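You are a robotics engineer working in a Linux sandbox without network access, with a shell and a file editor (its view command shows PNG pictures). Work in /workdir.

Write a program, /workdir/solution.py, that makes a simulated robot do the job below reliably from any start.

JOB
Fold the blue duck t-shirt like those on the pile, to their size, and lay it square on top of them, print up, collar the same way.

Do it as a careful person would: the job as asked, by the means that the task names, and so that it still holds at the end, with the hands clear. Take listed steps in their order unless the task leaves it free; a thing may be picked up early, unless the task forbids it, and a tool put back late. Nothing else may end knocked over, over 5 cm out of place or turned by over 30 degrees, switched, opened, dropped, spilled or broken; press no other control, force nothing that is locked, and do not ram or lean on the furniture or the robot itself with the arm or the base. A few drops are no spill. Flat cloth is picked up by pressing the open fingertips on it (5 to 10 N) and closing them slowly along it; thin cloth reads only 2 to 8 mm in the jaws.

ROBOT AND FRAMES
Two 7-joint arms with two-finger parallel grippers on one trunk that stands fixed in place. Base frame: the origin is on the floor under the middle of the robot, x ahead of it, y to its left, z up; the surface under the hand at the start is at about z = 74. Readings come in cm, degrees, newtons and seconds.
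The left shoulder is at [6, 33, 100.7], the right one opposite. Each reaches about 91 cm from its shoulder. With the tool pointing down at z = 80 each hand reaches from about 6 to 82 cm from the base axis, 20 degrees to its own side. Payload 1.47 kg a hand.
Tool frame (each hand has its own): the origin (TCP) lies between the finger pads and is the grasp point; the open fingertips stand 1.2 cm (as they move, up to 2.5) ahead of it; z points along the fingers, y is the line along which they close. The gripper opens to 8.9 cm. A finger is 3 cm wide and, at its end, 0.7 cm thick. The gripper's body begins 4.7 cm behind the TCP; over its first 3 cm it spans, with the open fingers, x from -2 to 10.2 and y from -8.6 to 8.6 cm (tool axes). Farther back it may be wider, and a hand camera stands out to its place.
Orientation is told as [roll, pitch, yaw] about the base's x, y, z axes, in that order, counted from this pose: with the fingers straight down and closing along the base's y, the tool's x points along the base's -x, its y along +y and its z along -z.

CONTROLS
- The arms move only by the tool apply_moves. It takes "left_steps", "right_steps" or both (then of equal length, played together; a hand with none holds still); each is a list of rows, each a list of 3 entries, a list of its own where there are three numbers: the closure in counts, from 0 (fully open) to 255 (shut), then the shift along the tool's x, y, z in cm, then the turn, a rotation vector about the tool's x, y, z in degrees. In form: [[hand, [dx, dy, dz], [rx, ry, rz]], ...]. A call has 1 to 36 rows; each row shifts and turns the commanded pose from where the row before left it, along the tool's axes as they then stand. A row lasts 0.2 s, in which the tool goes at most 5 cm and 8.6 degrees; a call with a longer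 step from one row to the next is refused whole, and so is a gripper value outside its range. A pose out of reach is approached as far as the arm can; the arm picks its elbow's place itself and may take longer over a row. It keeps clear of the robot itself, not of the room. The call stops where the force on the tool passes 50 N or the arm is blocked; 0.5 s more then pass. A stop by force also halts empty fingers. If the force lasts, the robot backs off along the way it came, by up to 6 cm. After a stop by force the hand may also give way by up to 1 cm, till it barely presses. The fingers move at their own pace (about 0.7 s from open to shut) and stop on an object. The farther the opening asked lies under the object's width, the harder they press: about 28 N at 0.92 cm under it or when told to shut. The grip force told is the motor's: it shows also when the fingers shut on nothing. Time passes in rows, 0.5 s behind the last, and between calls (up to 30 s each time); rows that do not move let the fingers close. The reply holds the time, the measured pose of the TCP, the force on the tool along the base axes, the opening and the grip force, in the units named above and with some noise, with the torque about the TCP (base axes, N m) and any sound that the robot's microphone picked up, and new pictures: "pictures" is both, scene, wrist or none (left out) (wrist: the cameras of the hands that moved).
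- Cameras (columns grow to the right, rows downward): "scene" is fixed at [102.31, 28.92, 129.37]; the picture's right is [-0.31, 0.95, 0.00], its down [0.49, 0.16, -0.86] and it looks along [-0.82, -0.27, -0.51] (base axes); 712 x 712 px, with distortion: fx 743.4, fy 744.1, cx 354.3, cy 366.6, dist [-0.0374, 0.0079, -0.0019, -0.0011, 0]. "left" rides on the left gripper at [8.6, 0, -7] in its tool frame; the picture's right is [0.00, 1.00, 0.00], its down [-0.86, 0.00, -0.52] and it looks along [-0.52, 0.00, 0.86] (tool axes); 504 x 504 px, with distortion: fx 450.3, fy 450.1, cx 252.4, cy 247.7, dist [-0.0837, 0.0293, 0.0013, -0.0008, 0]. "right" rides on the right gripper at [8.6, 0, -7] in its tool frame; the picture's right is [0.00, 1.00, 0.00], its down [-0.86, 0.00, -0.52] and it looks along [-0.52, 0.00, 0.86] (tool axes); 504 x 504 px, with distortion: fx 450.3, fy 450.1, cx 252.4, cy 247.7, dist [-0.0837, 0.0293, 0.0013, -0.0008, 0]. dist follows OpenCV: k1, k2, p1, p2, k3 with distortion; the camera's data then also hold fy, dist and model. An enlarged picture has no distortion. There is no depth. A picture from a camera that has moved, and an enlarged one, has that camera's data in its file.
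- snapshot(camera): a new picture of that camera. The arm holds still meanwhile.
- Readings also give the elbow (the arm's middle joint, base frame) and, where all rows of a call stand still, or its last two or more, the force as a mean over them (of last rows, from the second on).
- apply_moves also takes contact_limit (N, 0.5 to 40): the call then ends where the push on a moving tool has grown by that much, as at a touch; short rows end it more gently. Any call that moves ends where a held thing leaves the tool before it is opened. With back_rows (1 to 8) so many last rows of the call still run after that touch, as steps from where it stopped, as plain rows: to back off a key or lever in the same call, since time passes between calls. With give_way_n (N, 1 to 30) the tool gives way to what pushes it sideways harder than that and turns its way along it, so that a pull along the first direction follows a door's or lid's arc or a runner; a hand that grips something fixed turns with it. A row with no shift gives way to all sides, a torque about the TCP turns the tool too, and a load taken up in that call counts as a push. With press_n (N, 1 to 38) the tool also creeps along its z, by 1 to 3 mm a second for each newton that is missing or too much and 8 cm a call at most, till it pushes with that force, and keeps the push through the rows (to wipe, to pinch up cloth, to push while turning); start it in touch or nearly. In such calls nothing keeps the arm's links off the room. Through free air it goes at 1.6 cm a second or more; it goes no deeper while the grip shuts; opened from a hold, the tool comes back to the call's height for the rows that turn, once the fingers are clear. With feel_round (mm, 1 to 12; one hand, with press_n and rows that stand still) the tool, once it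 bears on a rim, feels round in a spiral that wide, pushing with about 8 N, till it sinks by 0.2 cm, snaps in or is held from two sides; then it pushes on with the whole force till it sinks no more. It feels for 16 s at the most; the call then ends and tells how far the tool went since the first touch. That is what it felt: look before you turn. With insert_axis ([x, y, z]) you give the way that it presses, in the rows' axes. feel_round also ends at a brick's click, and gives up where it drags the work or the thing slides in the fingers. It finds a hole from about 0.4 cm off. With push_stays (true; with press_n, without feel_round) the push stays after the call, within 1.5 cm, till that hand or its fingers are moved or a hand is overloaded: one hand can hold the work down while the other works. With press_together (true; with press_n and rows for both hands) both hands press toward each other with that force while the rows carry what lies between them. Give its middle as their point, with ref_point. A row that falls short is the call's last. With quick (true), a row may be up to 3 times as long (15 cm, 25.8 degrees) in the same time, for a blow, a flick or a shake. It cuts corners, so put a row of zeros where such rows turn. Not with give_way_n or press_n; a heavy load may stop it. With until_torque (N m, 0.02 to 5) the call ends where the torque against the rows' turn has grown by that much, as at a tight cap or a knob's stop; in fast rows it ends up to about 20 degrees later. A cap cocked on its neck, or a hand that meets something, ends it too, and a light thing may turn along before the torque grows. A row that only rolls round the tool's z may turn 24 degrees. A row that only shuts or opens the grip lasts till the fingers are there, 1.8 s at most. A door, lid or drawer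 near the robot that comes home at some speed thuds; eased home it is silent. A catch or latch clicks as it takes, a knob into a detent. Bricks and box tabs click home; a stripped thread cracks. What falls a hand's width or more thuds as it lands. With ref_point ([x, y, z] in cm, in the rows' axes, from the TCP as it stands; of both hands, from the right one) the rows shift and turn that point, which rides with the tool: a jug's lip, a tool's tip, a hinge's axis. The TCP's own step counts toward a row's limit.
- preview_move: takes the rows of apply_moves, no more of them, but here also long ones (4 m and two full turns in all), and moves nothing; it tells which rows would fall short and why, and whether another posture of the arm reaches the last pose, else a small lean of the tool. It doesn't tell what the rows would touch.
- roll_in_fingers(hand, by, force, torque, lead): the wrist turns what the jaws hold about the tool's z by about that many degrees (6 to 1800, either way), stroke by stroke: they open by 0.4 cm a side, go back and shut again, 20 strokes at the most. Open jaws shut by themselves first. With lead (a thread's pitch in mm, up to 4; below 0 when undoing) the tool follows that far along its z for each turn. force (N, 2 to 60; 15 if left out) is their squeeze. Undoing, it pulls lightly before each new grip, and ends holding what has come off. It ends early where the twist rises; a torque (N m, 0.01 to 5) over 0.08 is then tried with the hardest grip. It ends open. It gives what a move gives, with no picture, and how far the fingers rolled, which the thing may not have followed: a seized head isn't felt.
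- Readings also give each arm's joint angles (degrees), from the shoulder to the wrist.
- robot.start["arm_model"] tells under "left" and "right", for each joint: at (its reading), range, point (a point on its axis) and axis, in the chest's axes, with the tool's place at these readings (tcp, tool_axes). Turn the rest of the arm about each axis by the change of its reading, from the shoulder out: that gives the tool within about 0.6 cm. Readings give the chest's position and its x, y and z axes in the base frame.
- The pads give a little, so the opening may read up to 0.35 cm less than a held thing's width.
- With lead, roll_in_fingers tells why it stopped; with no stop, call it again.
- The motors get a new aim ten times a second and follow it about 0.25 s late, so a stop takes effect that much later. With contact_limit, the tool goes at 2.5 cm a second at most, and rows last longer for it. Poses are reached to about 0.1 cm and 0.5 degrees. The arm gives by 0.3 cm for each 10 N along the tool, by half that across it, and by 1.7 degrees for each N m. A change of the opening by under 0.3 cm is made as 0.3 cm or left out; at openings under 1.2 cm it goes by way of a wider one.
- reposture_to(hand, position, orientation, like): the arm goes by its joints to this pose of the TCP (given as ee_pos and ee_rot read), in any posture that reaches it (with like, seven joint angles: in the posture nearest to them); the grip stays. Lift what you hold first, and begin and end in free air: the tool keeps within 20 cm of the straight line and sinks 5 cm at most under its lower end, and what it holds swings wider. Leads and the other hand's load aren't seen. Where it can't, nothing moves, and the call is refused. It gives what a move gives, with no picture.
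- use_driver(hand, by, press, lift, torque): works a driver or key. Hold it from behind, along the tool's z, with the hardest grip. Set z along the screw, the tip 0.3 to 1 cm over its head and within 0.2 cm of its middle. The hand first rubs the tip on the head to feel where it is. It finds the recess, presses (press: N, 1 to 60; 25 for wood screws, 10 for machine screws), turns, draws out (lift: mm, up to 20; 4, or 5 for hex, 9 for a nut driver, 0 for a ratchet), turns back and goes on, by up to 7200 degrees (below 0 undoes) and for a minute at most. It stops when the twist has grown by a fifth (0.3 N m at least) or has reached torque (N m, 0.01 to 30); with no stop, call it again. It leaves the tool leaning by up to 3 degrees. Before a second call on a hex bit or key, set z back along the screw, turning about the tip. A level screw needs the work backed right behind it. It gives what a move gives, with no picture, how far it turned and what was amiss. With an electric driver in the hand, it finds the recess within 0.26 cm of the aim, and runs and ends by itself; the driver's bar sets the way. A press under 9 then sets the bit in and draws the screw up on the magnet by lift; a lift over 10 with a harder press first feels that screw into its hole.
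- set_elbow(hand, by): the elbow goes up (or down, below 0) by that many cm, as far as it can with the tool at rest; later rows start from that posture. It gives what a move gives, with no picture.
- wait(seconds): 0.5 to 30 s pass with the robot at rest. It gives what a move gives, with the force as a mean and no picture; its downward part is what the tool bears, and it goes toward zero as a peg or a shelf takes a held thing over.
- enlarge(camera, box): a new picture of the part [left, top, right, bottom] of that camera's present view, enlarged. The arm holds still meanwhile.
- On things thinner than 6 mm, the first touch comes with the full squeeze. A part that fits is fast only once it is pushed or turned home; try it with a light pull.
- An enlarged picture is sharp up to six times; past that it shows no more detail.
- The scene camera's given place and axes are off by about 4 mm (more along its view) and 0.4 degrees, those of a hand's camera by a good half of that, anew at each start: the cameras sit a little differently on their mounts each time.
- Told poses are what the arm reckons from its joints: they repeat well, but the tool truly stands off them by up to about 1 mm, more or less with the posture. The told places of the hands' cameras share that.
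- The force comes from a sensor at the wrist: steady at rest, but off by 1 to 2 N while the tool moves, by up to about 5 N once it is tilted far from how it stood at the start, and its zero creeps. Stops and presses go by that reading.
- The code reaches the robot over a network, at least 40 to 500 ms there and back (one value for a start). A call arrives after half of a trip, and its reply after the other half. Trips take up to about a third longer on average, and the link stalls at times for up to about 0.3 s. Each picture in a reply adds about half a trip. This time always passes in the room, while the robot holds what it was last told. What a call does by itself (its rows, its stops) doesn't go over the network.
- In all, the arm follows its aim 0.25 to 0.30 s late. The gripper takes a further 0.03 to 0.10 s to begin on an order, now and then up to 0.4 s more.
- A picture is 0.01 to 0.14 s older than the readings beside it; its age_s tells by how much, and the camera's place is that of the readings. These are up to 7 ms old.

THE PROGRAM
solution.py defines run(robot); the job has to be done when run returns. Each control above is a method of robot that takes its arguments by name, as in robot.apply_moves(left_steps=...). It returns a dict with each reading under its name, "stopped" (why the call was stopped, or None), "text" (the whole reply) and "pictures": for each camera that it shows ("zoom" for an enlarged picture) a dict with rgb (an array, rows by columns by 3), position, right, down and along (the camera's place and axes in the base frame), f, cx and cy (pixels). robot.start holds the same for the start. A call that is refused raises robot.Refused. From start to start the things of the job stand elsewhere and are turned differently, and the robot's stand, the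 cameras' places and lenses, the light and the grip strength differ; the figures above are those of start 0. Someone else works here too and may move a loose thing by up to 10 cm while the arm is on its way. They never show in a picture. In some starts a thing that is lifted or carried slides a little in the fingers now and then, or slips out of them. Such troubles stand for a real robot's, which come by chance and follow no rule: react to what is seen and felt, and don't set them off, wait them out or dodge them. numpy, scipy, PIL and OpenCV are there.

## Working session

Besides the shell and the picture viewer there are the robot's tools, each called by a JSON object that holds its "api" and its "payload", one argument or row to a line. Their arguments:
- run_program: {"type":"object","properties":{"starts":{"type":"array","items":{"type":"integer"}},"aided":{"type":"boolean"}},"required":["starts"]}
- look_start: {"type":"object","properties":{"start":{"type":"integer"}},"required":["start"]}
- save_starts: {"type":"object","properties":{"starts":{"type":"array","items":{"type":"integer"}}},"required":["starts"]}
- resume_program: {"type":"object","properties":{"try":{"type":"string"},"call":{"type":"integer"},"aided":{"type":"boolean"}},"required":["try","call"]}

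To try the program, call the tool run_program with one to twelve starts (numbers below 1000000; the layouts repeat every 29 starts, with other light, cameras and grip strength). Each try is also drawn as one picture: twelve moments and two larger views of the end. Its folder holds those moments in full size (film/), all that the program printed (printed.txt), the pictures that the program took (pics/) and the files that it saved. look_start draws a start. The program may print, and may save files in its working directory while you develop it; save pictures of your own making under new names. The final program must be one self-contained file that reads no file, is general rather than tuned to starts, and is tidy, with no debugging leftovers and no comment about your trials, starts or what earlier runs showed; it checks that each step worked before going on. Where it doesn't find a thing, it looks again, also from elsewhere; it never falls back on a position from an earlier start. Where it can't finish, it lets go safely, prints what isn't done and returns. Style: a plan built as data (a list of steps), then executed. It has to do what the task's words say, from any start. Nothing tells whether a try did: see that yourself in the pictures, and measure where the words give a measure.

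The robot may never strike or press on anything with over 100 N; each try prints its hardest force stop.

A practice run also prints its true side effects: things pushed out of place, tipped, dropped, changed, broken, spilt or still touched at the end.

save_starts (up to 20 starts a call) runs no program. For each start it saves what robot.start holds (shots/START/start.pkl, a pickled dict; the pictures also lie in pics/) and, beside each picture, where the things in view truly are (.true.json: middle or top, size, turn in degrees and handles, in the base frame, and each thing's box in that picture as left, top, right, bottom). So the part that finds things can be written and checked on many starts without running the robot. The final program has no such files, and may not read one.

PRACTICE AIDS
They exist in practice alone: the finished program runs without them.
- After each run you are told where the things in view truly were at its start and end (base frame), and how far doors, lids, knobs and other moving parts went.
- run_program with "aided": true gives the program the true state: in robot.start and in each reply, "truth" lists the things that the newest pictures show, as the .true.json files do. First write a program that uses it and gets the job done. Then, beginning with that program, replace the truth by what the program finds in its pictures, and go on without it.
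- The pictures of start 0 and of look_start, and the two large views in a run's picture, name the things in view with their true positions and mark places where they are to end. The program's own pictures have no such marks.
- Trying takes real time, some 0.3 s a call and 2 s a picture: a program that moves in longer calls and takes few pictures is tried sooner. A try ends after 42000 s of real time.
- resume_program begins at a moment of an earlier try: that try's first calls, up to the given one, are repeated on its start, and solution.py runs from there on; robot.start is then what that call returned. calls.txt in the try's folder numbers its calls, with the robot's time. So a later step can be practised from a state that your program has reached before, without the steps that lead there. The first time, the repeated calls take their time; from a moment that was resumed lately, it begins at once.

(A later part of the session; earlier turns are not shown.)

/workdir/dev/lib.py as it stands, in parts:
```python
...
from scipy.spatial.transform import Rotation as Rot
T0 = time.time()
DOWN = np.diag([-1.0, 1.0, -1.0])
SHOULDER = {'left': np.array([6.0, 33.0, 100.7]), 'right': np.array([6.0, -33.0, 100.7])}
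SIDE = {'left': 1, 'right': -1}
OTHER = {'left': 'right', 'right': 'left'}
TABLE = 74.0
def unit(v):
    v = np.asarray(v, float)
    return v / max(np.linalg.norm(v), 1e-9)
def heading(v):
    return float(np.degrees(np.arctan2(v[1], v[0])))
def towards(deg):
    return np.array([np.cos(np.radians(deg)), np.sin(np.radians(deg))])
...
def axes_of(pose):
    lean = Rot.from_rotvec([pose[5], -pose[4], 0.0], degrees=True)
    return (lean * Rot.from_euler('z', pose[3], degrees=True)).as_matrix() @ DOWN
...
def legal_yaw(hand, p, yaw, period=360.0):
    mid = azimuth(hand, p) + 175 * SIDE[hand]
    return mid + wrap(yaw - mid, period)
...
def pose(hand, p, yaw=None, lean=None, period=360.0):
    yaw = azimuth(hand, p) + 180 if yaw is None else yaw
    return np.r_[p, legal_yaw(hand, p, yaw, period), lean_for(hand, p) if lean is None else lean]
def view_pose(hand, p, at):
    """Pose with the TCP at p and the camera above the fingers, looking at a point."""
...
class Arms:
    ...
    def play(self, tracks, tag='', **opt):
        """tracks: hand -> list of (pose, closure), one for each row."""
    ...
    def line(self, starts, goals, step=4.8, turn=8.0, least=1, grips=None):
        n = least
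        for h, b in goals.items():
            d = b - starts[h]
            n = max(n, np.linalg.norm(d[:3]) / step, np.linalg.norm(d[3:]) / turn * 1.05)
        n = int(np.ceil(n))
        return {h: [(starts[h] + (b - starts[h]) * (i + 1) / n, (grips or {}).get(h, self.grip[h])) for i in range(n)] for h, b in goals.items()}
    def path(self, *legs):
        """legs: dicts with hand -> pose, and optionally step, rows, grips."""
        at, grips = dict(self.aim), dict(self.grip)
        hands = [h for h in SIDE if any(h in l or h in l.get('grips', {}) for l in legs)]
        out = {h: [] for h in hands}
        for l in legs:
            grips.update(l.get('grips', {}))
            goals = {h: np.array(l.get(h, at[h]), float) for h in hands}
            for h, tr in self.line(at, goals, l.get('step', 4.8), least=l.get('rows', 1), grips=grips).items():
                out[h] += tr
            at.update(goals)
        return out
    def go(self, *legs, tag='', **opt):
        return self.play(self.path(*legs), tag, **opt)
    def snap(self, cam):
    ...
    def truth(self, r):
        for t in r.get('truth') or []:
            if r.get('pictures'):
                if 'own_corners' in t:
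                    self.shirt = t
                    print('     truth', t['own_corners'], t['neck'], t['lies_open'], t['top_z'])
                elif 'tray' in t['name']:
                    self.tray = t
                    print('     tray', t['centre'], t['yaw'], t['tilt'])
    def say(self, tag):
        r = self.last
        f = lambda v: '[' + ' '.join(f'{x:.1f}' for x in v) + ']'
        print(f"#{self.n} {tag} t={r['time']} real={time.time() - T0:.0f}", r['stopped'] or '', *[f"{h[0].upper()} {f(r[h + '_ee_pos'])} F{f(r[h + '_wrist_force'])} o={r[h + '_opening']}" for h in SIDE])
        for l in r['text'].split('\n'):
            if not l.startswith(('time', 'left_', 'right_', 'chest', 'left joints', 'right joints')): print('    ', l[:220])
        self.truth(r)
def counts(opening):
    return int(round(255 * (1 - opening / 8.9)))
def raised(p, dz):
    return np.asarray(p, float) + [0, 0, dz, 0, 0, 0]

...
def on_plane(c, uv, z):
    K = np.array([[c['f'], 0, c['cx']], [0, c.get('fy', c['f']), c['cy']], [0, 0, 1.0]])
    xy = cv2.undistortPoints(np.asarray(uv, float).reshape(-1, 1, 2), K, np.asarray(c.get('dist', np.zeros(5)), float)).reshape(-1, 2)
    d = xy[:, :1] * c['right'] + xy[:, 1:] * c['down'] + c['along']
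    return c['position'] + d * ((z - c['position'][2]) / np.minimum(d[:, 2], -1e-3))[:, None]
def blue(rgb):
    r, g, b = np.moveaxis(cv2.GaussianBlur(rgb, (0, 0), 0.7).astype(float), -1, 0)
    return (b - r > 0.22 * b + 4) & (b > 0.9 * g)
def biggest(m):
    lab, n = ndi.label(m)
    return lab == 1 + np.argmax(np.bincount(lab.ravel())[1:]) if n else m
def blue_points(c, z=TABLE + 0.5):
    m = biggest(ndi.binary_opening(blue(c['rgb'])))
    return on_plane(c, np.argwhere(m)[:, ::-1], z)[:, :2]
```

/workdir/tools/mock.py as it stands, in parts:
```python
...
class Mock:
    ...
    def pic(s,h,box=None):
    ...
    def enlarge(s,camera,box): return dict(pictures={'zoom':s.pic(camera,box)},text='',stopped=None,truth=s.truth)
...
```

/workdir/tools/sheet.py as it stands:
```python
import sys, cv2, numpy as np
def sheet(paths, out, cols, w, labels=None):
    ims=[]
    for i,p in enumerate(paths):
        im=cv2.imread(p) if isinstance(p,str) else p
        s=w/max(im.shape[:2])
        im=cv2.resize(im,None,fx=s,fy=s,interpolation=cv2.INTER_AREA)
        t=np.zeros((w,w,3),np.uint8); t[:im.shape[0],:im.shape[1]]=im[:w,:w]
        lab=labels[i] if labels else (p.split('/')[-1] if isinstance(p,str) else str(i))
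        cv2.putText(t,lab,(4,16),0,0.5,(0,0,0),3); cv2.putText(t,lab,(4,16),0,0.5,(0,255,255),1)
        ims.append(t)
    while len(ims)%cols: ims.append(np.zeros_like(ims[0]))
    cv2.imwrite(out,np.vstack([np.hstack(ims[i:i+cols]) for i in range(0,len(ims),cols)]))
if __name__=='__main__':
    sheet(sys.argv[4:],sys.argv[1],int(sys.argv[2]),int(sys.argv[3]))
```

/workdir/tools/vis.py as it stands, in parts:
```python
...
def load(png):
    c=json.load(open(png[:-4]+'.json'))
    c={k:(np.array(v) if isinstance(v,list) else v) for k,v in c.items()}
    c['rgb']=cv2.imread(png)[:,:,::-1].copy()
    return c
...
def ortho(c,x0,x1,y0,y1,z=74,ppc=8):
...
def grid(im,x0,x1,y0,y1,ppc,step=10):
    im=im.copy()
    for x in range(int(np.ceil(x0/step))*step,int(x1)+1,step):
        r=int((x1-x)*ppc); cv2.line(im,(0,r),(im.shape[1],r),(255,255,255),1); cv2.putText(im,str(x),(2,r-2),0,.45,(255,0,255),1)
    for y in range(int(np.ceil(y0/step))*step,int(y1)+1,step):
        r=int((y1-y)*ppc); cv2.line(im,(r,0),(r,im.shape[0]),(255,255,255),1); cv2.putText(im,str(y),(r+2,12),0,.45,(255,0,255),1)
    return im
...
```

View /workdir/tmp/s1.png

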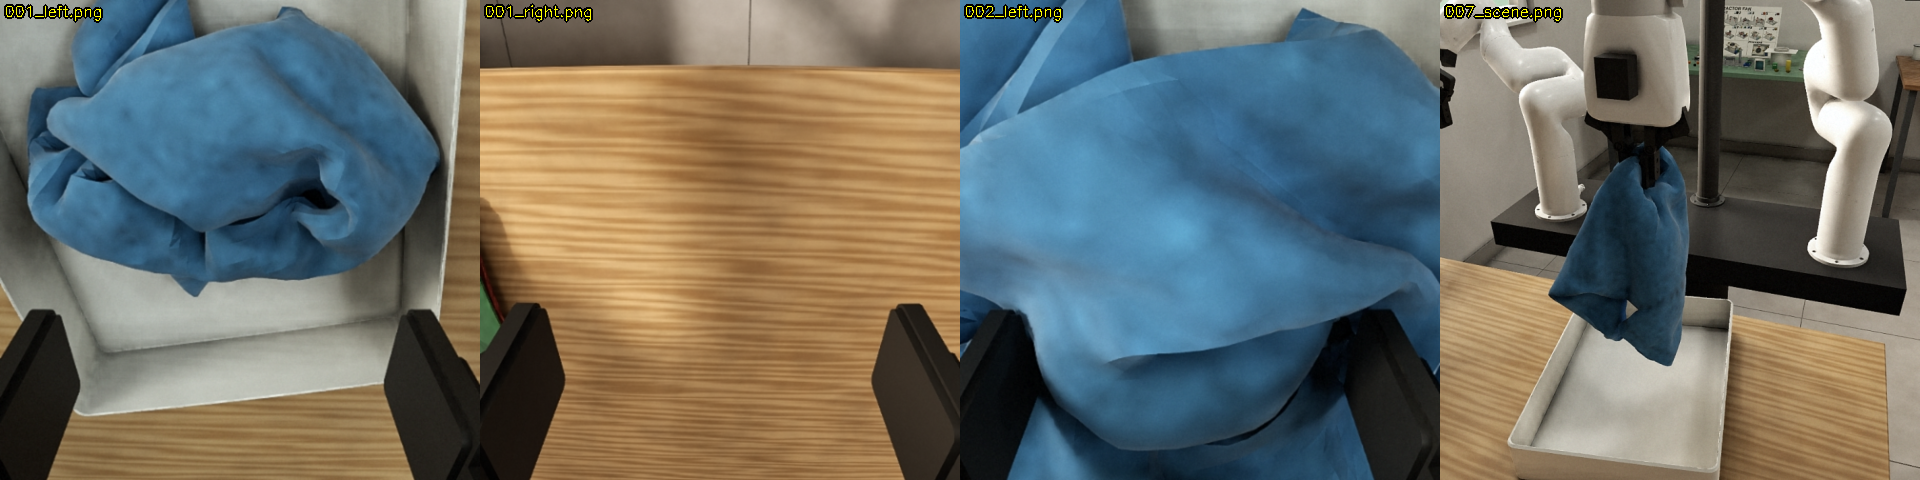

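```bash
cd /workdir; python3 tools/sheet.py tmp/s1.png 4 420 $(for s in 0 1 3 7 20 24; do ls runs/007_start$s/pics/*_left.png | tail -1; done) runs/007_start1/pics/013_right.png runs/007_start1/pics/013_scene.png runs/007_start1/pics/001_left.png runs/007_start1/pics/001_right.png runs/007_start1/pics/003_right.png runs/007_start1/pics/004_right.png
```

```text
(no output)
```

View /workdir/tmp/s1.png

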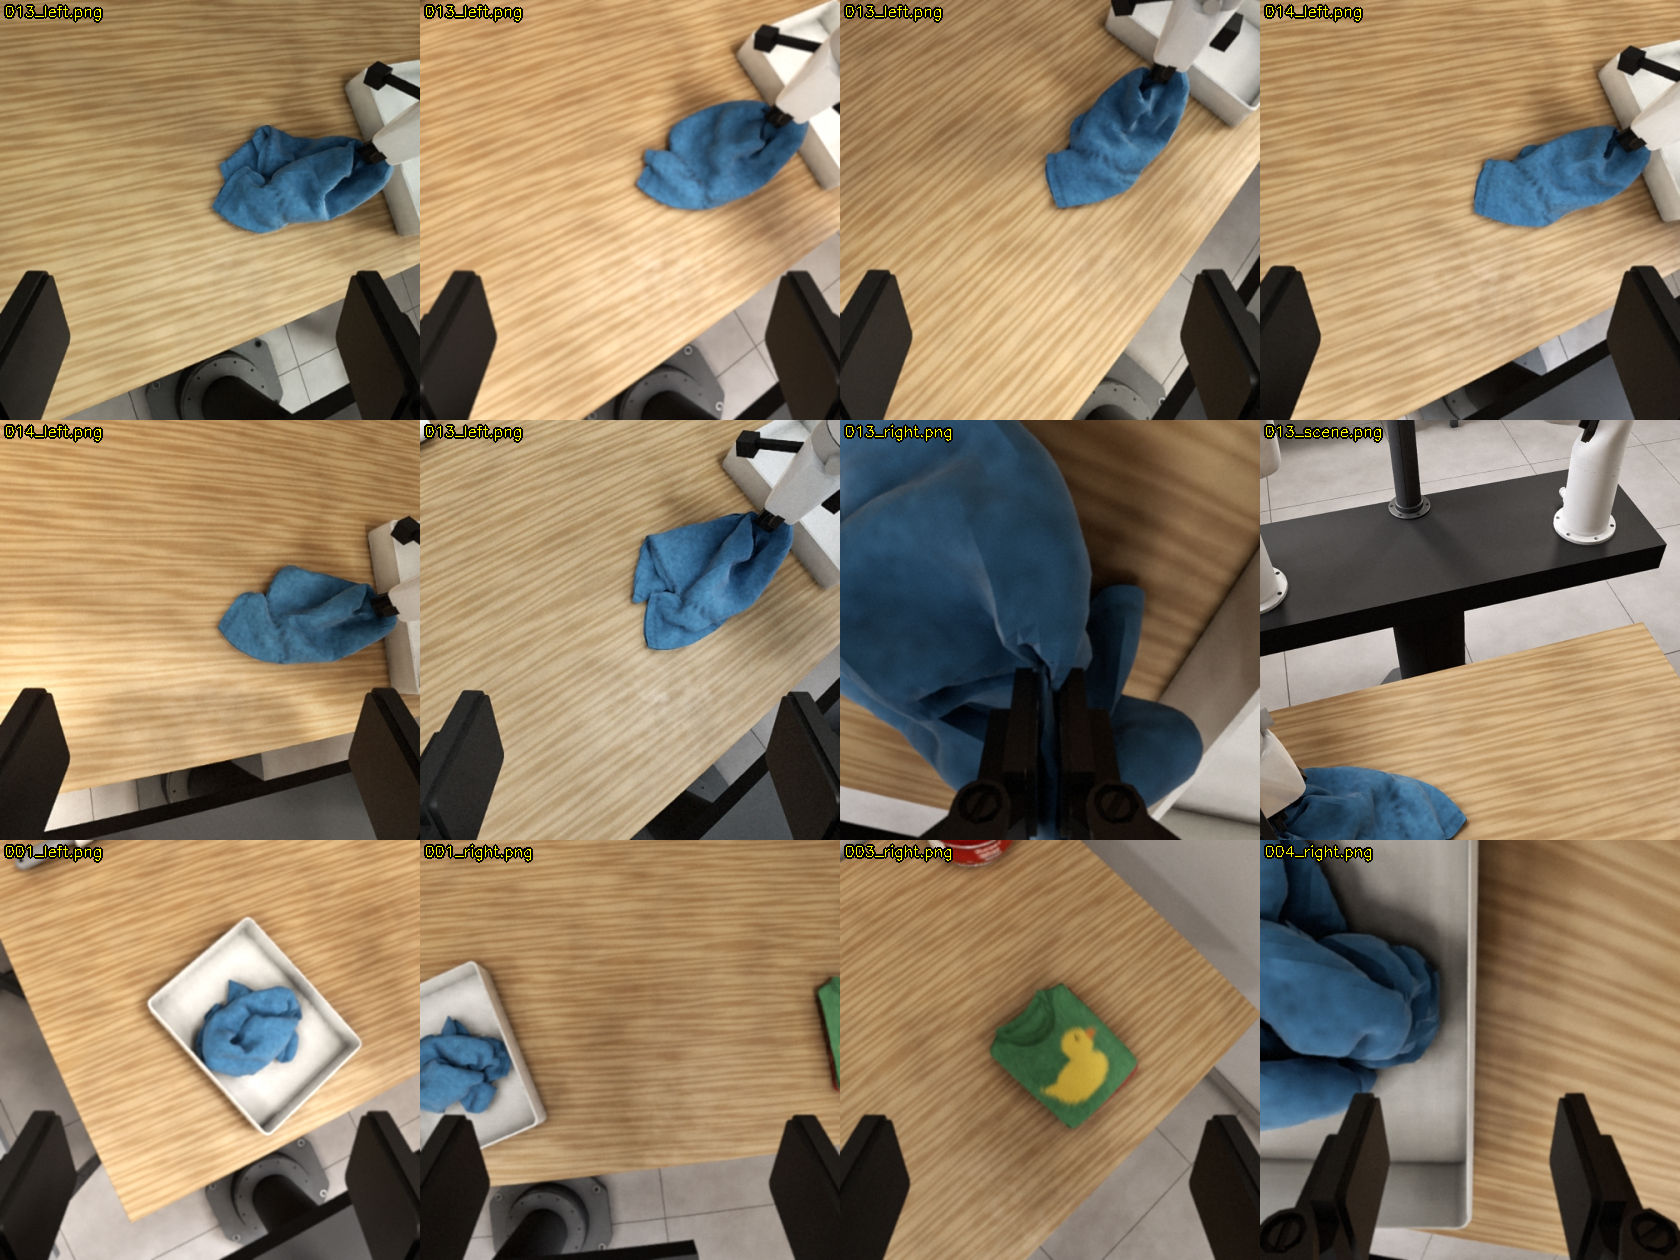

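```bash
cd /workdir; python3 - <<'EOF'
s=open('dev/lib.py').read()
s=s.replace("T0 = time.time()\n","T0 = time.time()\ndef log(*a):\n    with open('log.txt', 'a') as f: print(*a, file=f)\n")
s=s.replace("print('     truth'","log('     truth'").replace("print('     tray'","log('     tray'").replace('print(f"#{self.n}','log(f"#{self.n}').replace("print('    ', l[:220])","log('    ', l[:220])")
s=s.replace("""self.line(at, goals, l.get('step', 4.8), least=l.get('rows', 1), grips=grips)""","""self.line(at, goals, l.get('step', 4.8), 8.0 if l.get('step', 4.8) <= 5 else 20.0, least=l.get('rows', 1), grips=grips)""")
s=s.replace("""        return self.play(self.path(*legs), tag, **opt)""","""        if any(l.get('step', 0) > 5 for l in legs): opt['quick'] = True
        return self.play(self.path(*legs), tag, **opt)
    def pinch(self, hands, rows=5, tag='pinch', **opt):
        tr = {h: [(self.aim[h], g) for g in np.r_[self.grip[h], np.linspace(self.grip[h], 255, rows + 1)[1:]]] for h in hands}
        return self.play(tr, tag, press_n=7, **opt)""")
s=s.replace("def raised(","""def tip_length(opening):
    return 2.5 - 5.5 + np.sqrt(5.5 ** 2 - (opening / 2 - 0.92) ** 2)
def raised(""")
open('dev/lib.py','w').write(s)
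EOF
cat > dev/e3.py <<'EOF'
def tip_of(pic, holder, along):
    P = blue_points(pic)
    d = (P - holder[:2]) @ along
    tip = P[d > d.max() - 0.4].mean(0)
    near = P[np.linalg.norm(P - tip, axis=1) < 5]
    inward = unit(near.mean(0) - tip)
    return tip, inward
def corner_pose(h, tip, inward, opening, depth=2.6):
    p = tip + inward * depth
    return pose(h, [*p, TABLE + tip_length(opening) + 0.5], heading(inward))
def run(robot):
    a = Arms(robot); a.truth(robot.start)
    x, cy = 55, -3
    tip, inward = tip_of(robot.start['pictures']['left'], a.aim['right'], towards(90))
    g = corner_pose('left', tip, inward, 6)
    log('tip', tip, inward, g)
    a.go({'left': raised(g, 5), 'step': 12, 'grips': {'left': counts(6)}}, {'left': g, 'step': 3}, tag='down')
    a.pinch(['left'], pictures='wrist')
    yaw = a.aim['left'][3]
    a.go({'left': raised(a.aim['left'], 2), 'grips': {'right': 0}, 'rows': 2},
         {'left': pose('left', [x - 3, cy - 8, 110], yaw), 'right': pose('right', [x - 5, cy - 45, 105], 180), 'step': 9},
         {'left': pose('left', [x - 3, cy - 20, 132], yaw), 'right': pose('right', [x - 8, cy - 52, 115], 150), 'step': 9}, {'rows': 2}, tag='hang', pictures='both')
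    a.go({'left': pose('left', [x, cy + 25, 92], yaw), 'right': view_pose('right', np.array([x - 8, cy - 25, 120]), [x, cy - 8, 74]), 'step': 8}, tag='rope2', pictures='both')
    tip, inward = tip_of(a.last['pictures']['right'], a.aim['left'], towards(-90))
    g = corner_pose('right', tip, inward, 6)
    span = np.linalg.norm(g[:3] - a.aim['left'][:3])
    log('tip', tip, inward, g, span)
    a.go({'right': raised(g, 5), 'step': 12, 'grips': {'right': counts(6)}}, {'right': g, 'step': 3}, tag='down')
    a.pinch(['right'], pictures='wrist')
    def pair(x, z, s):
        return {'left': pose('left', [x, cy + s / 2, z], 270), 'right': pose('right', [x, cy - s / 2, z], 90)}
    a.go({**pair(x + 8, 110, span), 'step': 8}, {**pair(x + 15, 110, span + 1)}, {'rows': 2}, tag='diag', pictures='both')
    a.go({**pair(x - 15, 79, span), 'step': 6}, {'grips': {'left': 100, 'right': 100}, 'rows': 2, **pair(x - 15, 79.2, span + 1)},
         {**pair(x - 15, 90, span + 8), 'step': 8},
         {'left': view_pose('left', np.array([x - 8, cy + 16, 122]), [x, cy, 74]), 'right': view_pose('right', np.array([x - 8, cy - 16, 122]), [x, cy, 74]), 'step': 12, 'grips': {'left': 0, 'right': 0}}, tag='lay', pictures='wrist')
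    pickle.dump(robot.enlarge(camera='left', box=[100, 80, 400, 380])['pictures'], open('zoom.pkl', 'wb'))
EOF
cat dev/lib.py dev/e3.py > solution.py
cat > tools/dry.py <<'EOF'
import sys,os,runpy; sys.path.insert(0,'/workdir/tools')
import mock, vis, glob, json, numpy as np
from scipy.spatial.transform import Rotation as Rot
def state_from(run):
    st={'pictures':{}}
    for h in ('left','right','scene'):
        c=vis.load(sorted(glob.glob(f'/workdir/{run}/pics/*_{h}.png'))[-1]); st['pictures'][h]=c
        if h!='scene':
            z=-.5175*c['down']+.8557*c['along']; x=-.8557*c['down']-.5175*c['along']; R=Rot.from_matrix(np.stack([x,c['right'],z],1)).as_matrix()
            st[h+'_ee_pos']=(c['position']-R@[8.6,0,-7]).tolist(); st[h+'_ee_rot']=Rot.from_matrix(R@mock.D).as_euler('xyz',degrees=True).tolist(); st[h+'_joint angles']=[0]*7
    return st
if __name__=='__main__':
    f=runpy.run_path('/workdir/solution.py')['run']; os.chdir('/workdir/tmp'); open('log.txt','w')
    f(mock.Mock(int(sys.argv[1]),state=state_from(sys.argv[2]) if len(sys.argv)>2 else None))
    print(''.join(l for l in open('log.txt') if not l.startswith(('     truth','     tray'))))
EOF
python3 tools/dry.py 1 runs/007_start1
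```

```text
tip [57.7636272  -7.71221077] [-0.21690874 -0.97619189] [ 57.19966448 -10.25030967  76.59152237 257.47246698   0.
  -0.        ]
#1 down t=2.3 real=1  L [57.2 -10.2 76.6] F[0.0 0.0 0.0] o=6.0 R [55.9 -30.0 86.0] F[0.0 0.0 0.0] o=8.9
#2 pinch t=4.2 real=1  L [57.2 -10.2 76.6] F[0.0 0.0 0.0] o=0.4 R [55.9 -30.0 86.0] F[0.0 0.0 0.0] o=8.9
#3 hang t=7.1 real=1  L [52.0 -23.0 132.0] F[0.0 0.0 0.0] o=0.4 R [47.0 -55.0 115.0] F[0.0 0.0 0.0] o=8.9
#4 rope2 t=9.4 real=1  L [55.0 22.0 92.0] F[0.0 0.0 0.0] o=0.4 R [47.0 -28.0 120.0] F[0.0 0.0 0.0] o=8.9
tip [56.33425071 -3.89317795] [-0.00100723  0.99999949] [  56.33163191   -1.29317927   76.59152237 -269.94229008    0.
    0.        ] 27.96008989486725
#5 down t=11.7 real=2  L [55.0 22.0 92.0] F[0.0 0.0 0.0] o=0.4 R [56.3 -1.3 76.6] F[0.0 0.0 0.0] o=6.0
#6 pinch t=13.6 real=2  L [55.0 22.0 92.0] F[0.0 0.0 0.0] o=0.4 R [56.3 -1.3 76.6] F[0.0 0.0 0.0] o=0.4
#7 diag t=16.1 real=2  L [70.0 11.5 110.0] F[0.0 0.0 0.0] o=0.4 R [70.0 -17.5 110.0] F[0.0 0.0 0.0] o=0.4
#8 lay t=20.6 real=2  L [47.0 13.0 122.0] F[0.0 0.0 0.0] o=8.9 R [47.0 -19.0 122.0] F[0.0 0.0 0.0] o=8.9
```

{"api": "resume_program", "payload": {
  "try": "007_start1",
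  "call": 9,
  "aided": true
}}

```text
start 1: the program ran to its end; ended at 65 s after 9 calls; force stops 0; side effects: none; picture: runs/008_start1/film.png
truly, at the start (base frame, cm): blue duck t-shirt middle [56.1, -3.5, 77.5], its own corners (two of the hem, then the upper outer ends) [[60.1, -5.2, 74.6], [54.3, -5.8, 74.5], [48.8, -9.0, 74.5], [59.7, 1.4, 74.5]], the middle of its top edge [50.2, -3.7, 76.6], 20% lying open; washing tray middle [56.3, -4.6, 77.2], turned -73.0 degrees
truly, at the end (base frame, cm): blue duck t-shirt middle [48.4, -3.1, 75.2], its own corners (two of the hem, then the upper outer ends) [[59.5, -5.0, 76.0], [41.7, -22.3, 74.6], [66.3, -14.6, 74.7], [39.2, 16.4, 75.3]], the middle of its top edge [56.0, 9.4, 74.2], 51% lying open
```

```bash
cd /workdir; d=$(ls -dt runs/* | head -1); echo $d; cat $d/log.txt; cat $d/calls.txt | tail -12; ls $d/pics/*.png | xargs -n1 basename | tr '\n' ' '
```

```text
runs/008_start1
     truth [[57.6, -14.4, 74.2], [51.3, -18.3, 74.2], [53.9, -32.8, 74.1], [57.5, -9.1, 74.1]] [50.4, -29.4, 77.6] 0.23 87.4
     tray [56.2, -52.0, 77.2] -90.0 0
tip [57.7801235 -7.7017018] [-0.21580026 -0.97643753] [ 57.21904282 -10.24043937  76.59152237 257.53751896   0.
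  -0.        ]
#1 down t=38.9 real=912  L [57.5 -10.5 76.9] F[-0.2 -0.3 0.1] o=6.0 R [56.0 -29.9 86.0] F[0.6 0.1 -0.1] o=0.64
#2 pinch t=42.6 real=1093  L [57.8 -10.6 77.0] F[1.7 -0.1 7.2] o=0.6 R [56.0 -29.9 86.0] F[0.8 0.2 -0.4] o=0.64
     truth [[56.6, -15.2, 74.7], [51.8, -18.0, 74.7], [53.8, -32.8, 74.1], [58.0, -9.2, 74.8]] [50.6, -28.9, 77.7] 0.2 87.4
     tray [56.2, -52.0, 77.2] -90.0 0
#3 hang t=46.5 real=1282  L [52.3 -23.3 131.3] F[-0.2 0.3 -0.8] o=0.52 R [47.1 -55.1 115.0] F[0.5 0.0 0.0] o=8.88
     truth [[50.6, -20.1, 105.7], [61.7, -36.5, 91.1], [48.7, -34.1, 92.2], [54.0, -23.6, 129.1]] [51.2, -26.3, 112.1] 0.15 132.2
     tray [56.2, -52.0, 77.2] -90.0 0
#4 rope2 t=49.4 real=1426  L [54.8 22.1 91.6] F[-0.3 -0.4 -0.5] o=0.52 R [47.0 -28.1 120.0] F[0.5 -1.2 1.0] o=8.88
     truth [[51.5, 11.6, 74.1], [63.4, -9.6, 74.3], [46.9, -8.4, 74.6], [55.0, 23.5, 89.4]] [48.0, 12.2, 74.8] 0.35 91.7
tip [ 59.82034043 -11.46284138] [-0.16899148  0.98561751] [  59.38096258   -8.90023585   76.59152237 -260.27081318    0.
    0.        ] 34.80572641928706
#5 down t=52.3 real=1552  L [54.8 22.0 91.7] F[0.1 0.1 -0.3] o=0.52 R [59.2 -8.9 76.6] F[0.5 -0.1 1.7] o=6.0
#6 pinch t=56.4 real=1773  L [54.8 22.0 91.7] F[0.0 -0.1 0.0] o=0.52 R [59.5 -8.9 76.8] F[0.9 -0.4 6.9] o=0.48
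     truth [[51.5, 11.6, 74.1], [60.6, -10.0, 74.1], [46.9, -8.4, 74.6], [55.1, 23.5, 89.5]] [48.0, 12.2, 74.8] 0.33 91.8
#7 diag t=59.2 real=1933  L [70.1 14.8 109.5] F[-0.1 -0.2 -0.5] o=0.52 R [70.2 -20.8 109.5] F[0.2 0.3 -0.2] o=0.48
     truth [[70.0, -5.2, 86.0], [71.7, -21.8, 105.9], [66.7, -15.2, 79.4], [70.5, 16.1, 107.2]] [69.1, 8.5, 88.7] 0.19 109.6
#8 lay t=64.4 real=2104  L [47.2 12.8 121.7] F[-0.2 0.1 -0.4] o=8.88 R [47.4 -18.9 121.7] F[0.7 -1.0 0.2] o=8.88
     truth [[59.5, -5.0, 76.0], [41.7, -22.3, 74.6], [66.3, -14.6, 74.7], [39.2, 16.4, 75.3]] [56.0, 9.4, 74.2] 0.51 79.0
7 23.9 s apply_moves
8 34.6 s apply_moves
9 36.1 s apply_moves
10 38.9 s apply_moves
11 42.6 s apply_moves
12 46.5 s apply_moves
13 49.4 s apply_moves
14 52.3 s apply_moves
15 56.4 s apply_moves
16 59.2 s apply_moves
17 64.4 s apply_moves
18 64.9 s enlarge
014_left.png 014_right.png 014_scene.png 016_left.png 018_left.png 018_right.png 018_scene.png 019_left.png 019_right.png 019_scene.png 021_right.png 023_left.png 023_right.png 023_scene.png 024_left.png 024_right.png 026_zoom.png 
```

```bash
cd /workdir; d=runs/008_start1/pics; python3 tools/sheet.py tmp/s1.png 4 480 $d/016_left.png $d/018_scene.png $d/018_right.png $d/019_right.png $d/021_right.png $d/023_scene.png $d/023_left.png $d/024_right.png; ls -la runs/008_start1
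```

```text
total 1828
drwxr-xr-x  4 agent agent    4096 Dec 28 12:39 .
drwxr-xr-x 30 agent agent    4096 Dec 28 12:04 ..
-rw-r--r--  1 agent agent     381 Jan  1  1970 calls.txt
drwxr-xr-x  2 agent agent    4096 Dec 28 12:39 film
-rw-r--r--  1 agent agent 1065762 Jan  1  1970 film.png
-rw-r--r--  1 agent agent    2165 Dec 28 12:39 log.txt
drwxr-xr-x  2 agent agent    4096 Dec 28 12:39 pics
-rw-r--r--  1 agent agent       0 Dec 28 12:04 printed.txt
-rw-r--r--  1 agent agent   10906 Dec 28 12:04 solution.py
-rw-r--r--  1 agent agent  762578 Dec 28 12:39 zoom.pkl
```

View /workdir/tmp/s1.png

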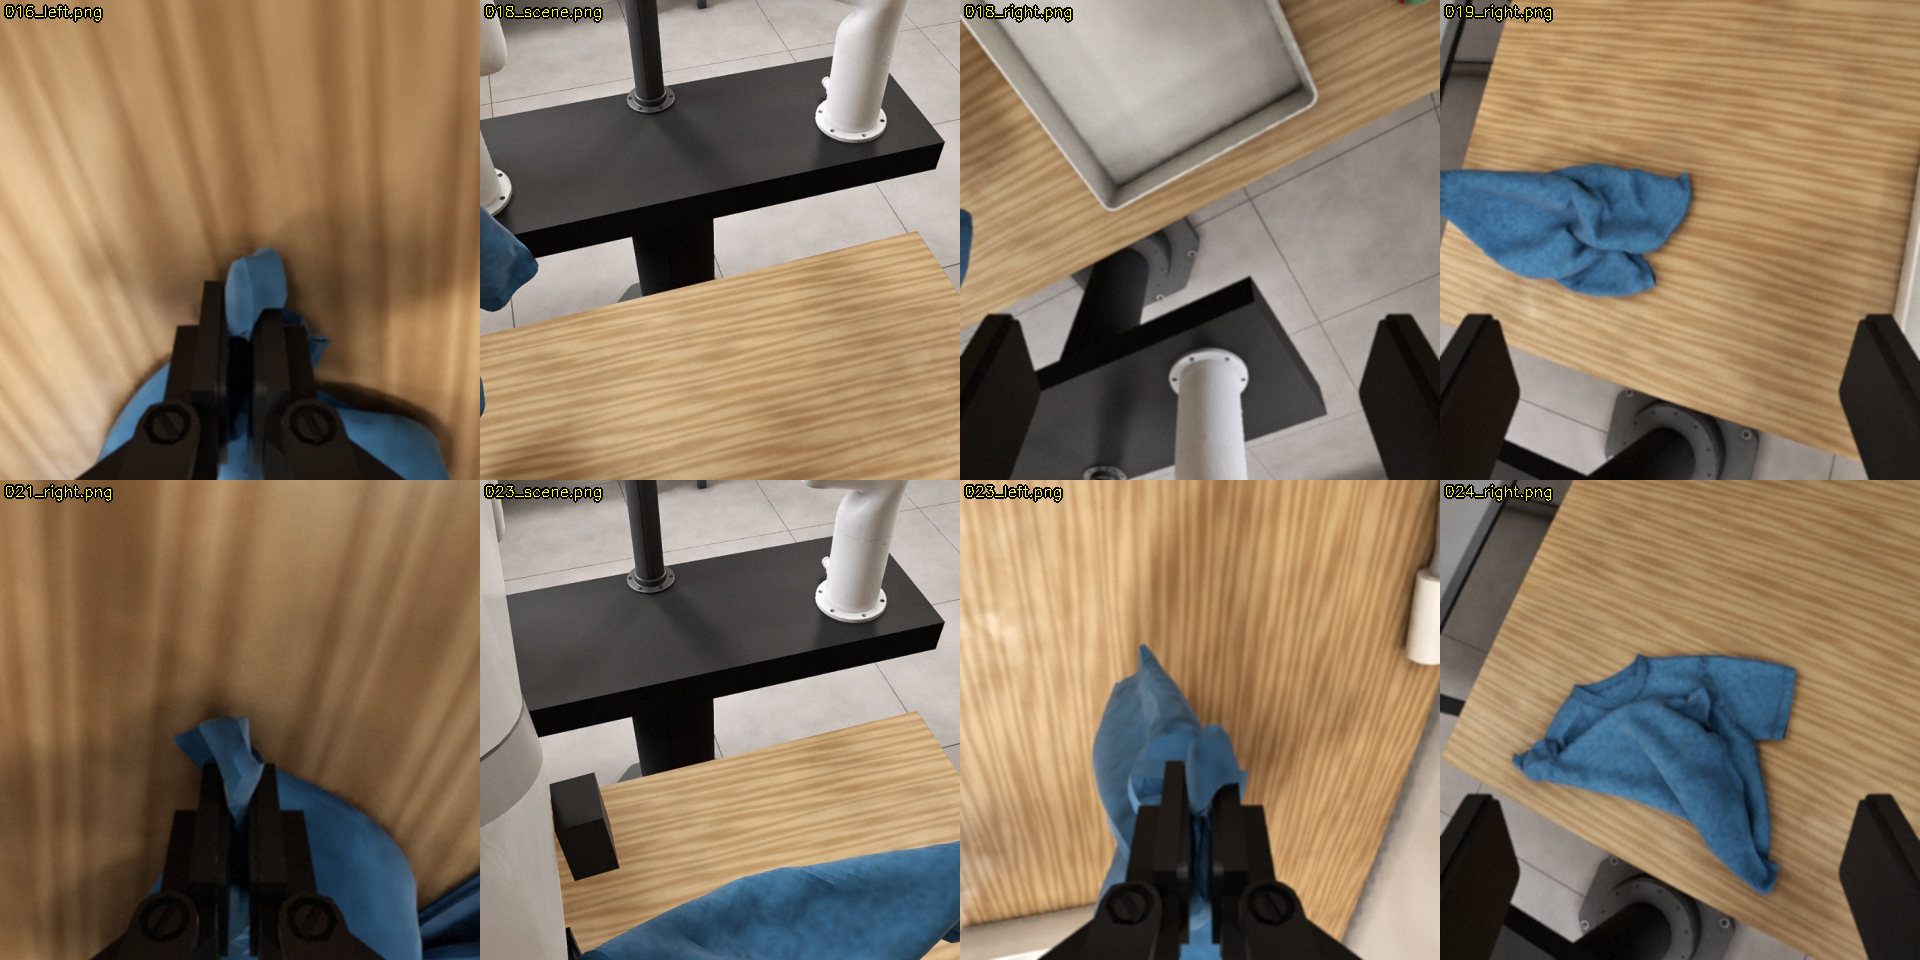

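View /workdir/runs/008_start1/pics/026_zoom.png

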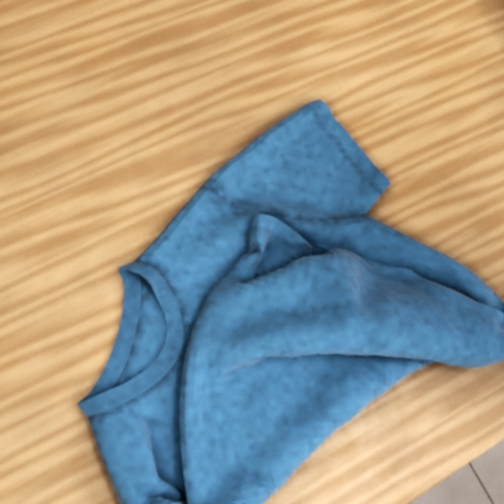

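```bash
cd /workdir; python3 - <<'EOF'
import sys,glob; sys.path.insert(0,'tools')
from vis import *
d='runs/008_start1/pics/'
ims=[]
B=(32,74,-30,24); k=15
T={'024':[[59.5, -5.0, 76.0], [41.7, -22.3, 74.6], [66.3, -14.6, 74.7], [39.2, 16.4, 75.3],[56.0, 9.4, 74.2]],'019':[[51.5, 11.6, 74.1], [63.4, -9.6, 74.3], [46.9, -8.4, 74.6], [55.0, 23.5, 89.4],[48.0, 12.2, 74.8]]}
for n in ['024_left','019_right']:
    im=grid(ortho(load(d+n+'.png'),*B,74.4,k)[0],*B,k,10)
    for i,p in enumerate(T[n[:3]]):
        cv2.circle(im,(int((B[3]-p[1])*k),int((B[1]-p[0])*k)),4,(255,0,0),-1)
    ims.append(im[:,:,::-1])
cv2.imwrite('tmp/s1.png',np.hstack(ims))
EOF
```

```text
(no output)
```

View /workdir/tmp/s1.png

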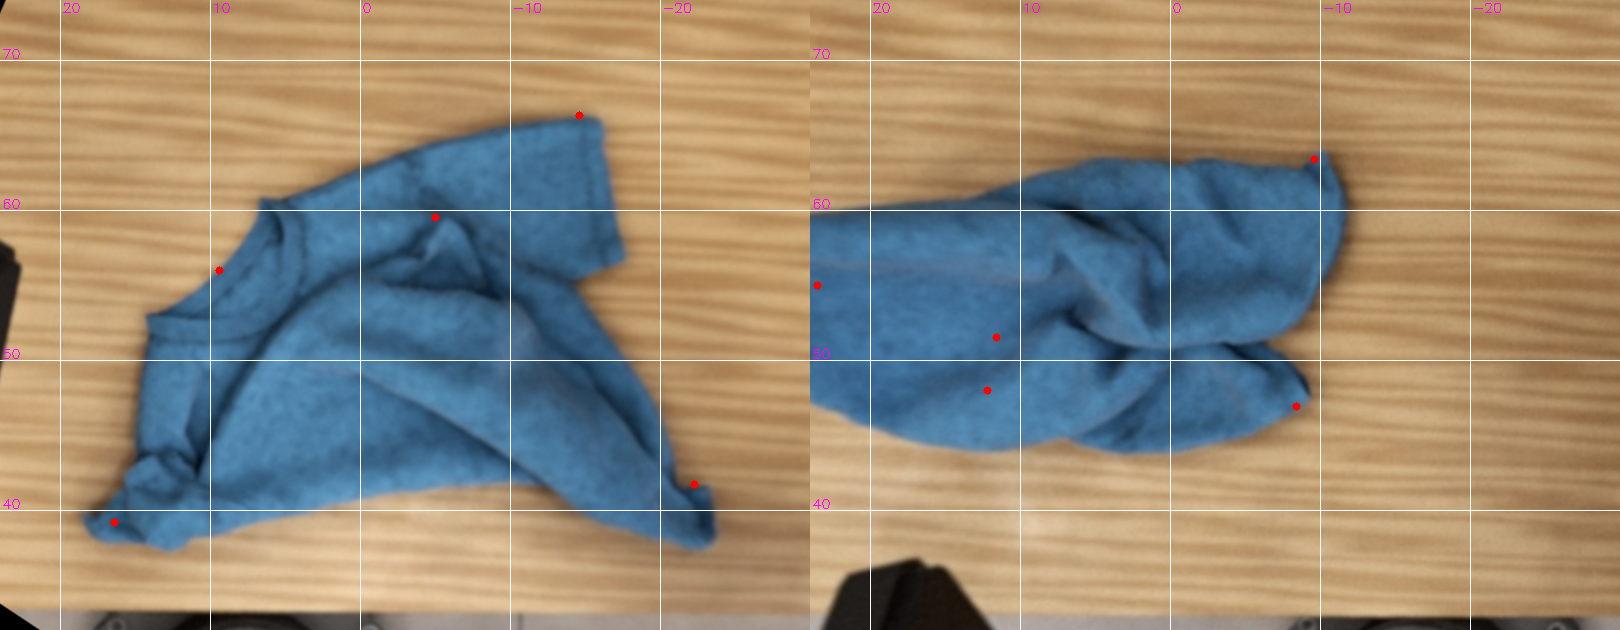

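```bash
cd /workdir; cat >> dev/lib.py <<'EOF'

TIP = 2.45
def wrist_span(hand, q):
    z = axes_of(q)[:, 2]
    w = q[:3] - 24.7 * z - SHOULDER[hand]
    return np.hypot(w @ z, np.linalg.norm(w - z * (w @ z)) - 7.6)
def tips_at(hand, p, yaw, lean=(0, 0)):
    """Pose with the shut fingertips at p; leans further out where the reach asks for it."""
    out = unit(np.asarray(p[:2]) - SHOULDER[hand][:2])
    best = None
    for extra in range(0, 90, 2):
        q = np.r_[p, yaw, np.asarray(lean) + out * extra]
        q[:3] -= axes_of(q)[:, 2] * TIP
        s = wrist_span(hand, q)
        if s <= 62.0:
            return q
        if best is None or s < best[0]:
            best = s, q
    return best[1]
def back(q, d):
    return np.r_[q[:3] - axes_of(q)[:, 2] * d, q[3:]]
def look(a, c, half=14, tag='look', pre=()):
    x = min(c[0] - 8, 50)
    return a.go(*pre, {'left': view_pose('left', np.array([x, c[1] + half + 2, 118]), [*c, 74]), 'right': view_pose('right', np.array([x, c[1] - half - 2, 118]), [*c, 74]), 'step': 12, 'grips': {'left': 0, 'right': 0}}, tag=tag, pictures='wrist')
def edge_pinch(a, spots, bite=3.2, gap=0.8, z=0.12):
    """spots: hand -> (edge point, outward normal, yaw)."""
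    o = bite + gap
    g = {h: tips_at(h, [*(p + n * (gap - bite) / 2), TABLE + z], yaw, -n * 4) for h, (p, n, yaw) in spots.items()}
    a.go({**{h: raised(q, 9) for h, q in g.items()}, 'step': 12, 'grips': {h: counts(o) for h in g}}, tag='over')
    a.go({**{h: raised(q, 1.5) for h, q in g.items()}, 'step': 4}, {**g, 'rows': 2},
         *[{**{h: raised(q, 0.01 * (i + 1)) for h, q in g.items()}, 'grips': {h: counts(o * (1 - (i + 1) / 4)) for h in g}} for i in range(4)], tag='pinch', pictures='wrist')
    return g
def outline(pic, z=TABLE + 0.4):
    m = biggest(ndi.binary_opening(blue(pic['rgb']) | yellow(pic['rgb'])))
    cs = cv2.findContours(m.astype(np.uint8), cv2.RETR_EXTERNAL, cv2.CHAIN_APPROX_NONE)[0]
    return on_plane(pic, max(cs, key=len)[:, 0], z)[:, :2]
def yellow(rgb):
    return np.zeros(rgb.shape[:2], bool)
EOF
cat > dev/e4.py <<'EOF'
def frame(a):
    K = np.array(a.shirt['own_corners'])[:, :2]
    hem, top = K[:2].mean(0), K[2:].mean(0)
    v = unit(top - hem)
    return hem, v, np.array([-v[1], v[0]]) * np.sign(v[0])
def side_edge(P, hem, v, u, along):
    s = np.abs((P - hem) @ v - along) < 0.6
    return ((P[s] - hem) @ u).max() if s.any() else 14.0
def side_fold(a, hem, v, u, P, jobs, tag):
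    spots, plan = {}, {}
    for h, (along, line, lean) in jobs.items():
        e = side_edge(P, hem, v, u, along)
        p = hem + v * along + u * e
        spots[h] = (p, u, legal_yaw(h, p, 180 if along < 10 or len(jobs) == 1 else 0))
        if len(jobs) == 2 and along > 10: spots[h] = (p, u, legal_yaw(h, p, 180))
        plan[h] = (along, e - 1.2, line - (e - 3.0 - line - 1.5), e - 3.0 - line, lean)
        log(tag, h, 'edge', e, plan[h])
    edge_pinch(a, spots)
    legs = []
    for t in np.linspace(0, 1, 9)[1:]:
        leg = {}
        for h, (along, u0, u1, r, lean) in plan.items():
            s = (1 - np.cos(np.pi * t)) / 2
            z = TABLE + 0.2 + 1.8 * t + (0.6 * r + 1) * np.sin(np.pi * t)
            leg[h] = tips_at(h, [*(hem + v * along + u * (u0 + (u1 - u0) * s)), z], spots[h][2], u * (-4 + lean * t))
        legs.append(leg)
    end = legs[-1]
    legs += [{**{h: raised(q, 0.05) for h, q in end.items()}, 'grips': {h: counts(2.5) for h in end}, 'rows': 2},
             {h: raised(back(q, 4), 3) for h, q in end.items()}, {h: raised(back(q, 4), 12) for h, q in end.items()}]
    a.go(*legs, tag=tag)
    look(a, hem + v * 18)
def run(robot):
    a = Arms(robot)
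    spots = {}
    for h, p, n in (('left', [45.8, 15.0], [0.05, 1]), ('right', [62.9, -0.5], [0.95, 0.3])):
        n = unit(n)
        spots[h] = (np.array(p), n, heading(n) - 90 + (180 if h == 'left' else 0))
    spots['left'] = (*spots['left'][:2], 177)
    spots['right'] = (*spots['right'][:2], -252.5)
    edge_pinch(a, spots)
    def pair(x, z, tilt, s=22.5):
        return {h: tips_at(h, [x, -3 + SIDE[h] * s / 2, z], 90 if h == 'left' else -270, [tilt, -SIDE[h] * 15]) for h in SIDE}
    a.go({**{h: raised(a.aim[h], 10) for h in SIDE}, 'step': 6}, {**pair(68, 114, 10), 'step': 7}, {**pair(80, 113, 20), 'rows': 4}, {'rows': 1}, tag='hang', pictures='both')
    end = pair(39, 75.5, 40)
    a.go({**pair(50, 83, 30), 'step': 5.5}, {**end, 'rows': 3}, {**{h: raised(q, 0.05) for h, q in end.items()}, 'grips': {h: counts(2.5) for h in SIDE}, 'rows': 2},
         {h: raised(back(q, 5), 1) for h, q in end.items()}, {h: raised(back(q, 5), 10) for h, q in end.items()}, tag='lay')
    r = look(a, [55, -3])
    for h in SIDE: robot.enlarge(camera=h, box=[50, 20, 450, 420])
    if a.shirt['lies_open'] < 0.8: return
    hem, v, u = frame(a)
    P = outline(r['pictures']['left'])
    side_fold(a, hem, v, u, P, {'left': (18.5, 9.0, 35)}, 'sleeveL')
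    P2 = outline(a.last['pictures']['left'])
    side_fold(a, hem, v, u, P2, {'left': (2.2, 7.5, 35)}, 'hemL')
    P3 = outline(a.last['pictures']['right'])
    side_fold(a, hem, v, -u, P3, {'right': (21, 9.0, 0), 'left': (2.2, 7.0, 20)}, 'bothR')
EOF
cat dev/lib.py dev/e4.py > solution.py
python3 - <<'EOF'
import sys,os,runpy; sys.path.insert(0,'/workdir/tools')
import mock,dry
f=runpy.run_path('/workdir/solution.py')['run']; os.chdir('/workdir/tmp'); open('log.txt','w')
f(mock.Mock(1,state=dry.state_from('runs/008_start1'),truth=[dict(name='s',own_corners=[[72,11,74],[72,-17,74],[46,22,74],[46,-28,74]],neck=[36,-3,74],lies_open=1,top_z=75)]))
print(''.join(l for l in open('log.txt') if not l.startswith(('     truth','     tray'))))
EOF
cat runs/008_start1/calls.txt | tail -3
```

```text
#1 over t=1.9 real=1  L [45.8 14.0 85.6] F[0.0 0.0 0.0] o=4.01 R [61.9 -0.8 85.6] F[0.0 0.0 0.0] o=4.01
#2 pinch t=4.2 real=1  L [45.8 14.0 76.6] F[0.0 0.0 0.0] o=0.4 R [61.9 -0.8 76.6] F[0.0 0.0 0.0] o=0.4
#3 hang t=7.5 real=2  L [78.6 9.0 114.9] F[0.0 0.0 0.0] o=0.4 R [78.7 -15.0 114.9] F[0.0 0.0 0.0] o=0.4
#4 lay t=11.6 real=2  L [34.3 10.0 91.0] F[0.0 0.0 0.0] o=2.51 R [34.3 -16.0 91.0] F[0.0 0.0 0.0] o=2.51
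#5 look t=13.5 real=2  L [47.0 13.0 118.0] F[0.0 0.0 0.0] o=8.9 R [47.0 -19.0 118.0] F[0.0 0.0 0.0] o=8.9
sleeveL left edge 20.583064070430275 (18.5, np.float64(19.383064070430276), np.float64(1.9169359295697248), np.float64(8.583064070430275), 35)
#6 over t=14.8 real=2  L [53.5 16.6 85.6] F[0.0 0.0 0.0] o=4.01 R [47.0 -19.0 118.0] F[0.0 0.0 0.0] o=8.9
#7 pinch t=17.1 real=2  L [53.5 16.6 76.6] F[0.0 0.0 0.0] o=0.4 R [47.0 -19.0 118.0] F[0.0 0.0 0.0] o=8.9
#8 sleeveL t=20.6 real=2  L [53.5 -4.4 93.5] F[0.0 0.0 0.0] o=2.51 R [47.0 -19.0 118.0] F[0.0 0.0 0.0] o=8.9
     WARN hands close 12
     WARN hands close 15
     WARN left far row 13: 64.2 at [53. -4. 94.]
#9 look t=22.1 real=2  L [46.0 13.0 118.0] F[0.0 0.0 0.0] o=8.9 R [46.0 -19.0 118.0] F[0.0 0.0 0.0] o=8.9
hemL left edge 14.0 (2.2, 12.8, 5.5, 3.5, 35)
#10 over t=23.6 real=2  L [69.8 10.0 85.6] F[0.0 0.0 0.0] o=4.01 R [46.0 -19.0 118.0] F[0.0 0.0 0.0] o=8.9
#11 pinch t=25.9 real=2  L [69.8 10.0 76.6] F[0.0 0.0 0.0] o=0.4 R [46.0 -19.0 118.0] F[0.0 0.0 0.0] o=8.9
#12 hemL t=29.4 real=2  L [67.8 0.1 93.7] F[0.0 0.0 0.0] o=2.51 R [46.0 -19.0 118.0] F[0.0 0.0 0.0] o=8.9
#13 look t=30.9 real=2  L [46.0 13.0 118.0] F[0.0 0.0 0.0] o=8.9 R [46.0 -19.0 118.0] F[0.0 0.0 0.0] o=8.9
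bothR right edge -2.6874355039615843 (21, np.float64(-3.8874355039615844), np.float64(25.187435503961584), np.float64(-14.687435503961584), 0)
bothR left edge 14.0 (2.2, 12.8, 4.5, 4.0, 20)
#14 over t=32.6 real=2  L [68.8 -15.2 85.3] F[0.0 0.0 0.0] o=4.01 R [51.0 0.7 85.6] F[0.0 0.0 0.0] o=4.01
     WARN hands close 10
     WARN hands close 12
     WARN hands close 8
#15 pinch t=34.9 real=2  L [68.8 -15.2 76.3] F[0.0 0.0 0.0] o=0.4 R [51.0 0.7 76.6] F[0.0 0.0 0.0] o=0.4
     WARN hands close 10
#16 bothR t=39.2 real=2  L [69.2 -5.4 94.1] F[0.0 0.0 0.0] o=2.51 R [51.0 -28.6 94.4] F[0.0 0.0 0.0] o=2.51
     WARN hands close 10
     WARN hands close 11
     WARN hands close 13
     WARN hands close 15
#17 look t=40.7 real=2  L [46.0 13.0 118.0] F[0.0 0.0 0.0] o=8.9 R [46.0 -19.0 118.0] F[0.0 0.0 0.0] o=8.9

16 59.2 s apply_moves
17 64.4 s apply_moves
18 64.9 s enlarge
```

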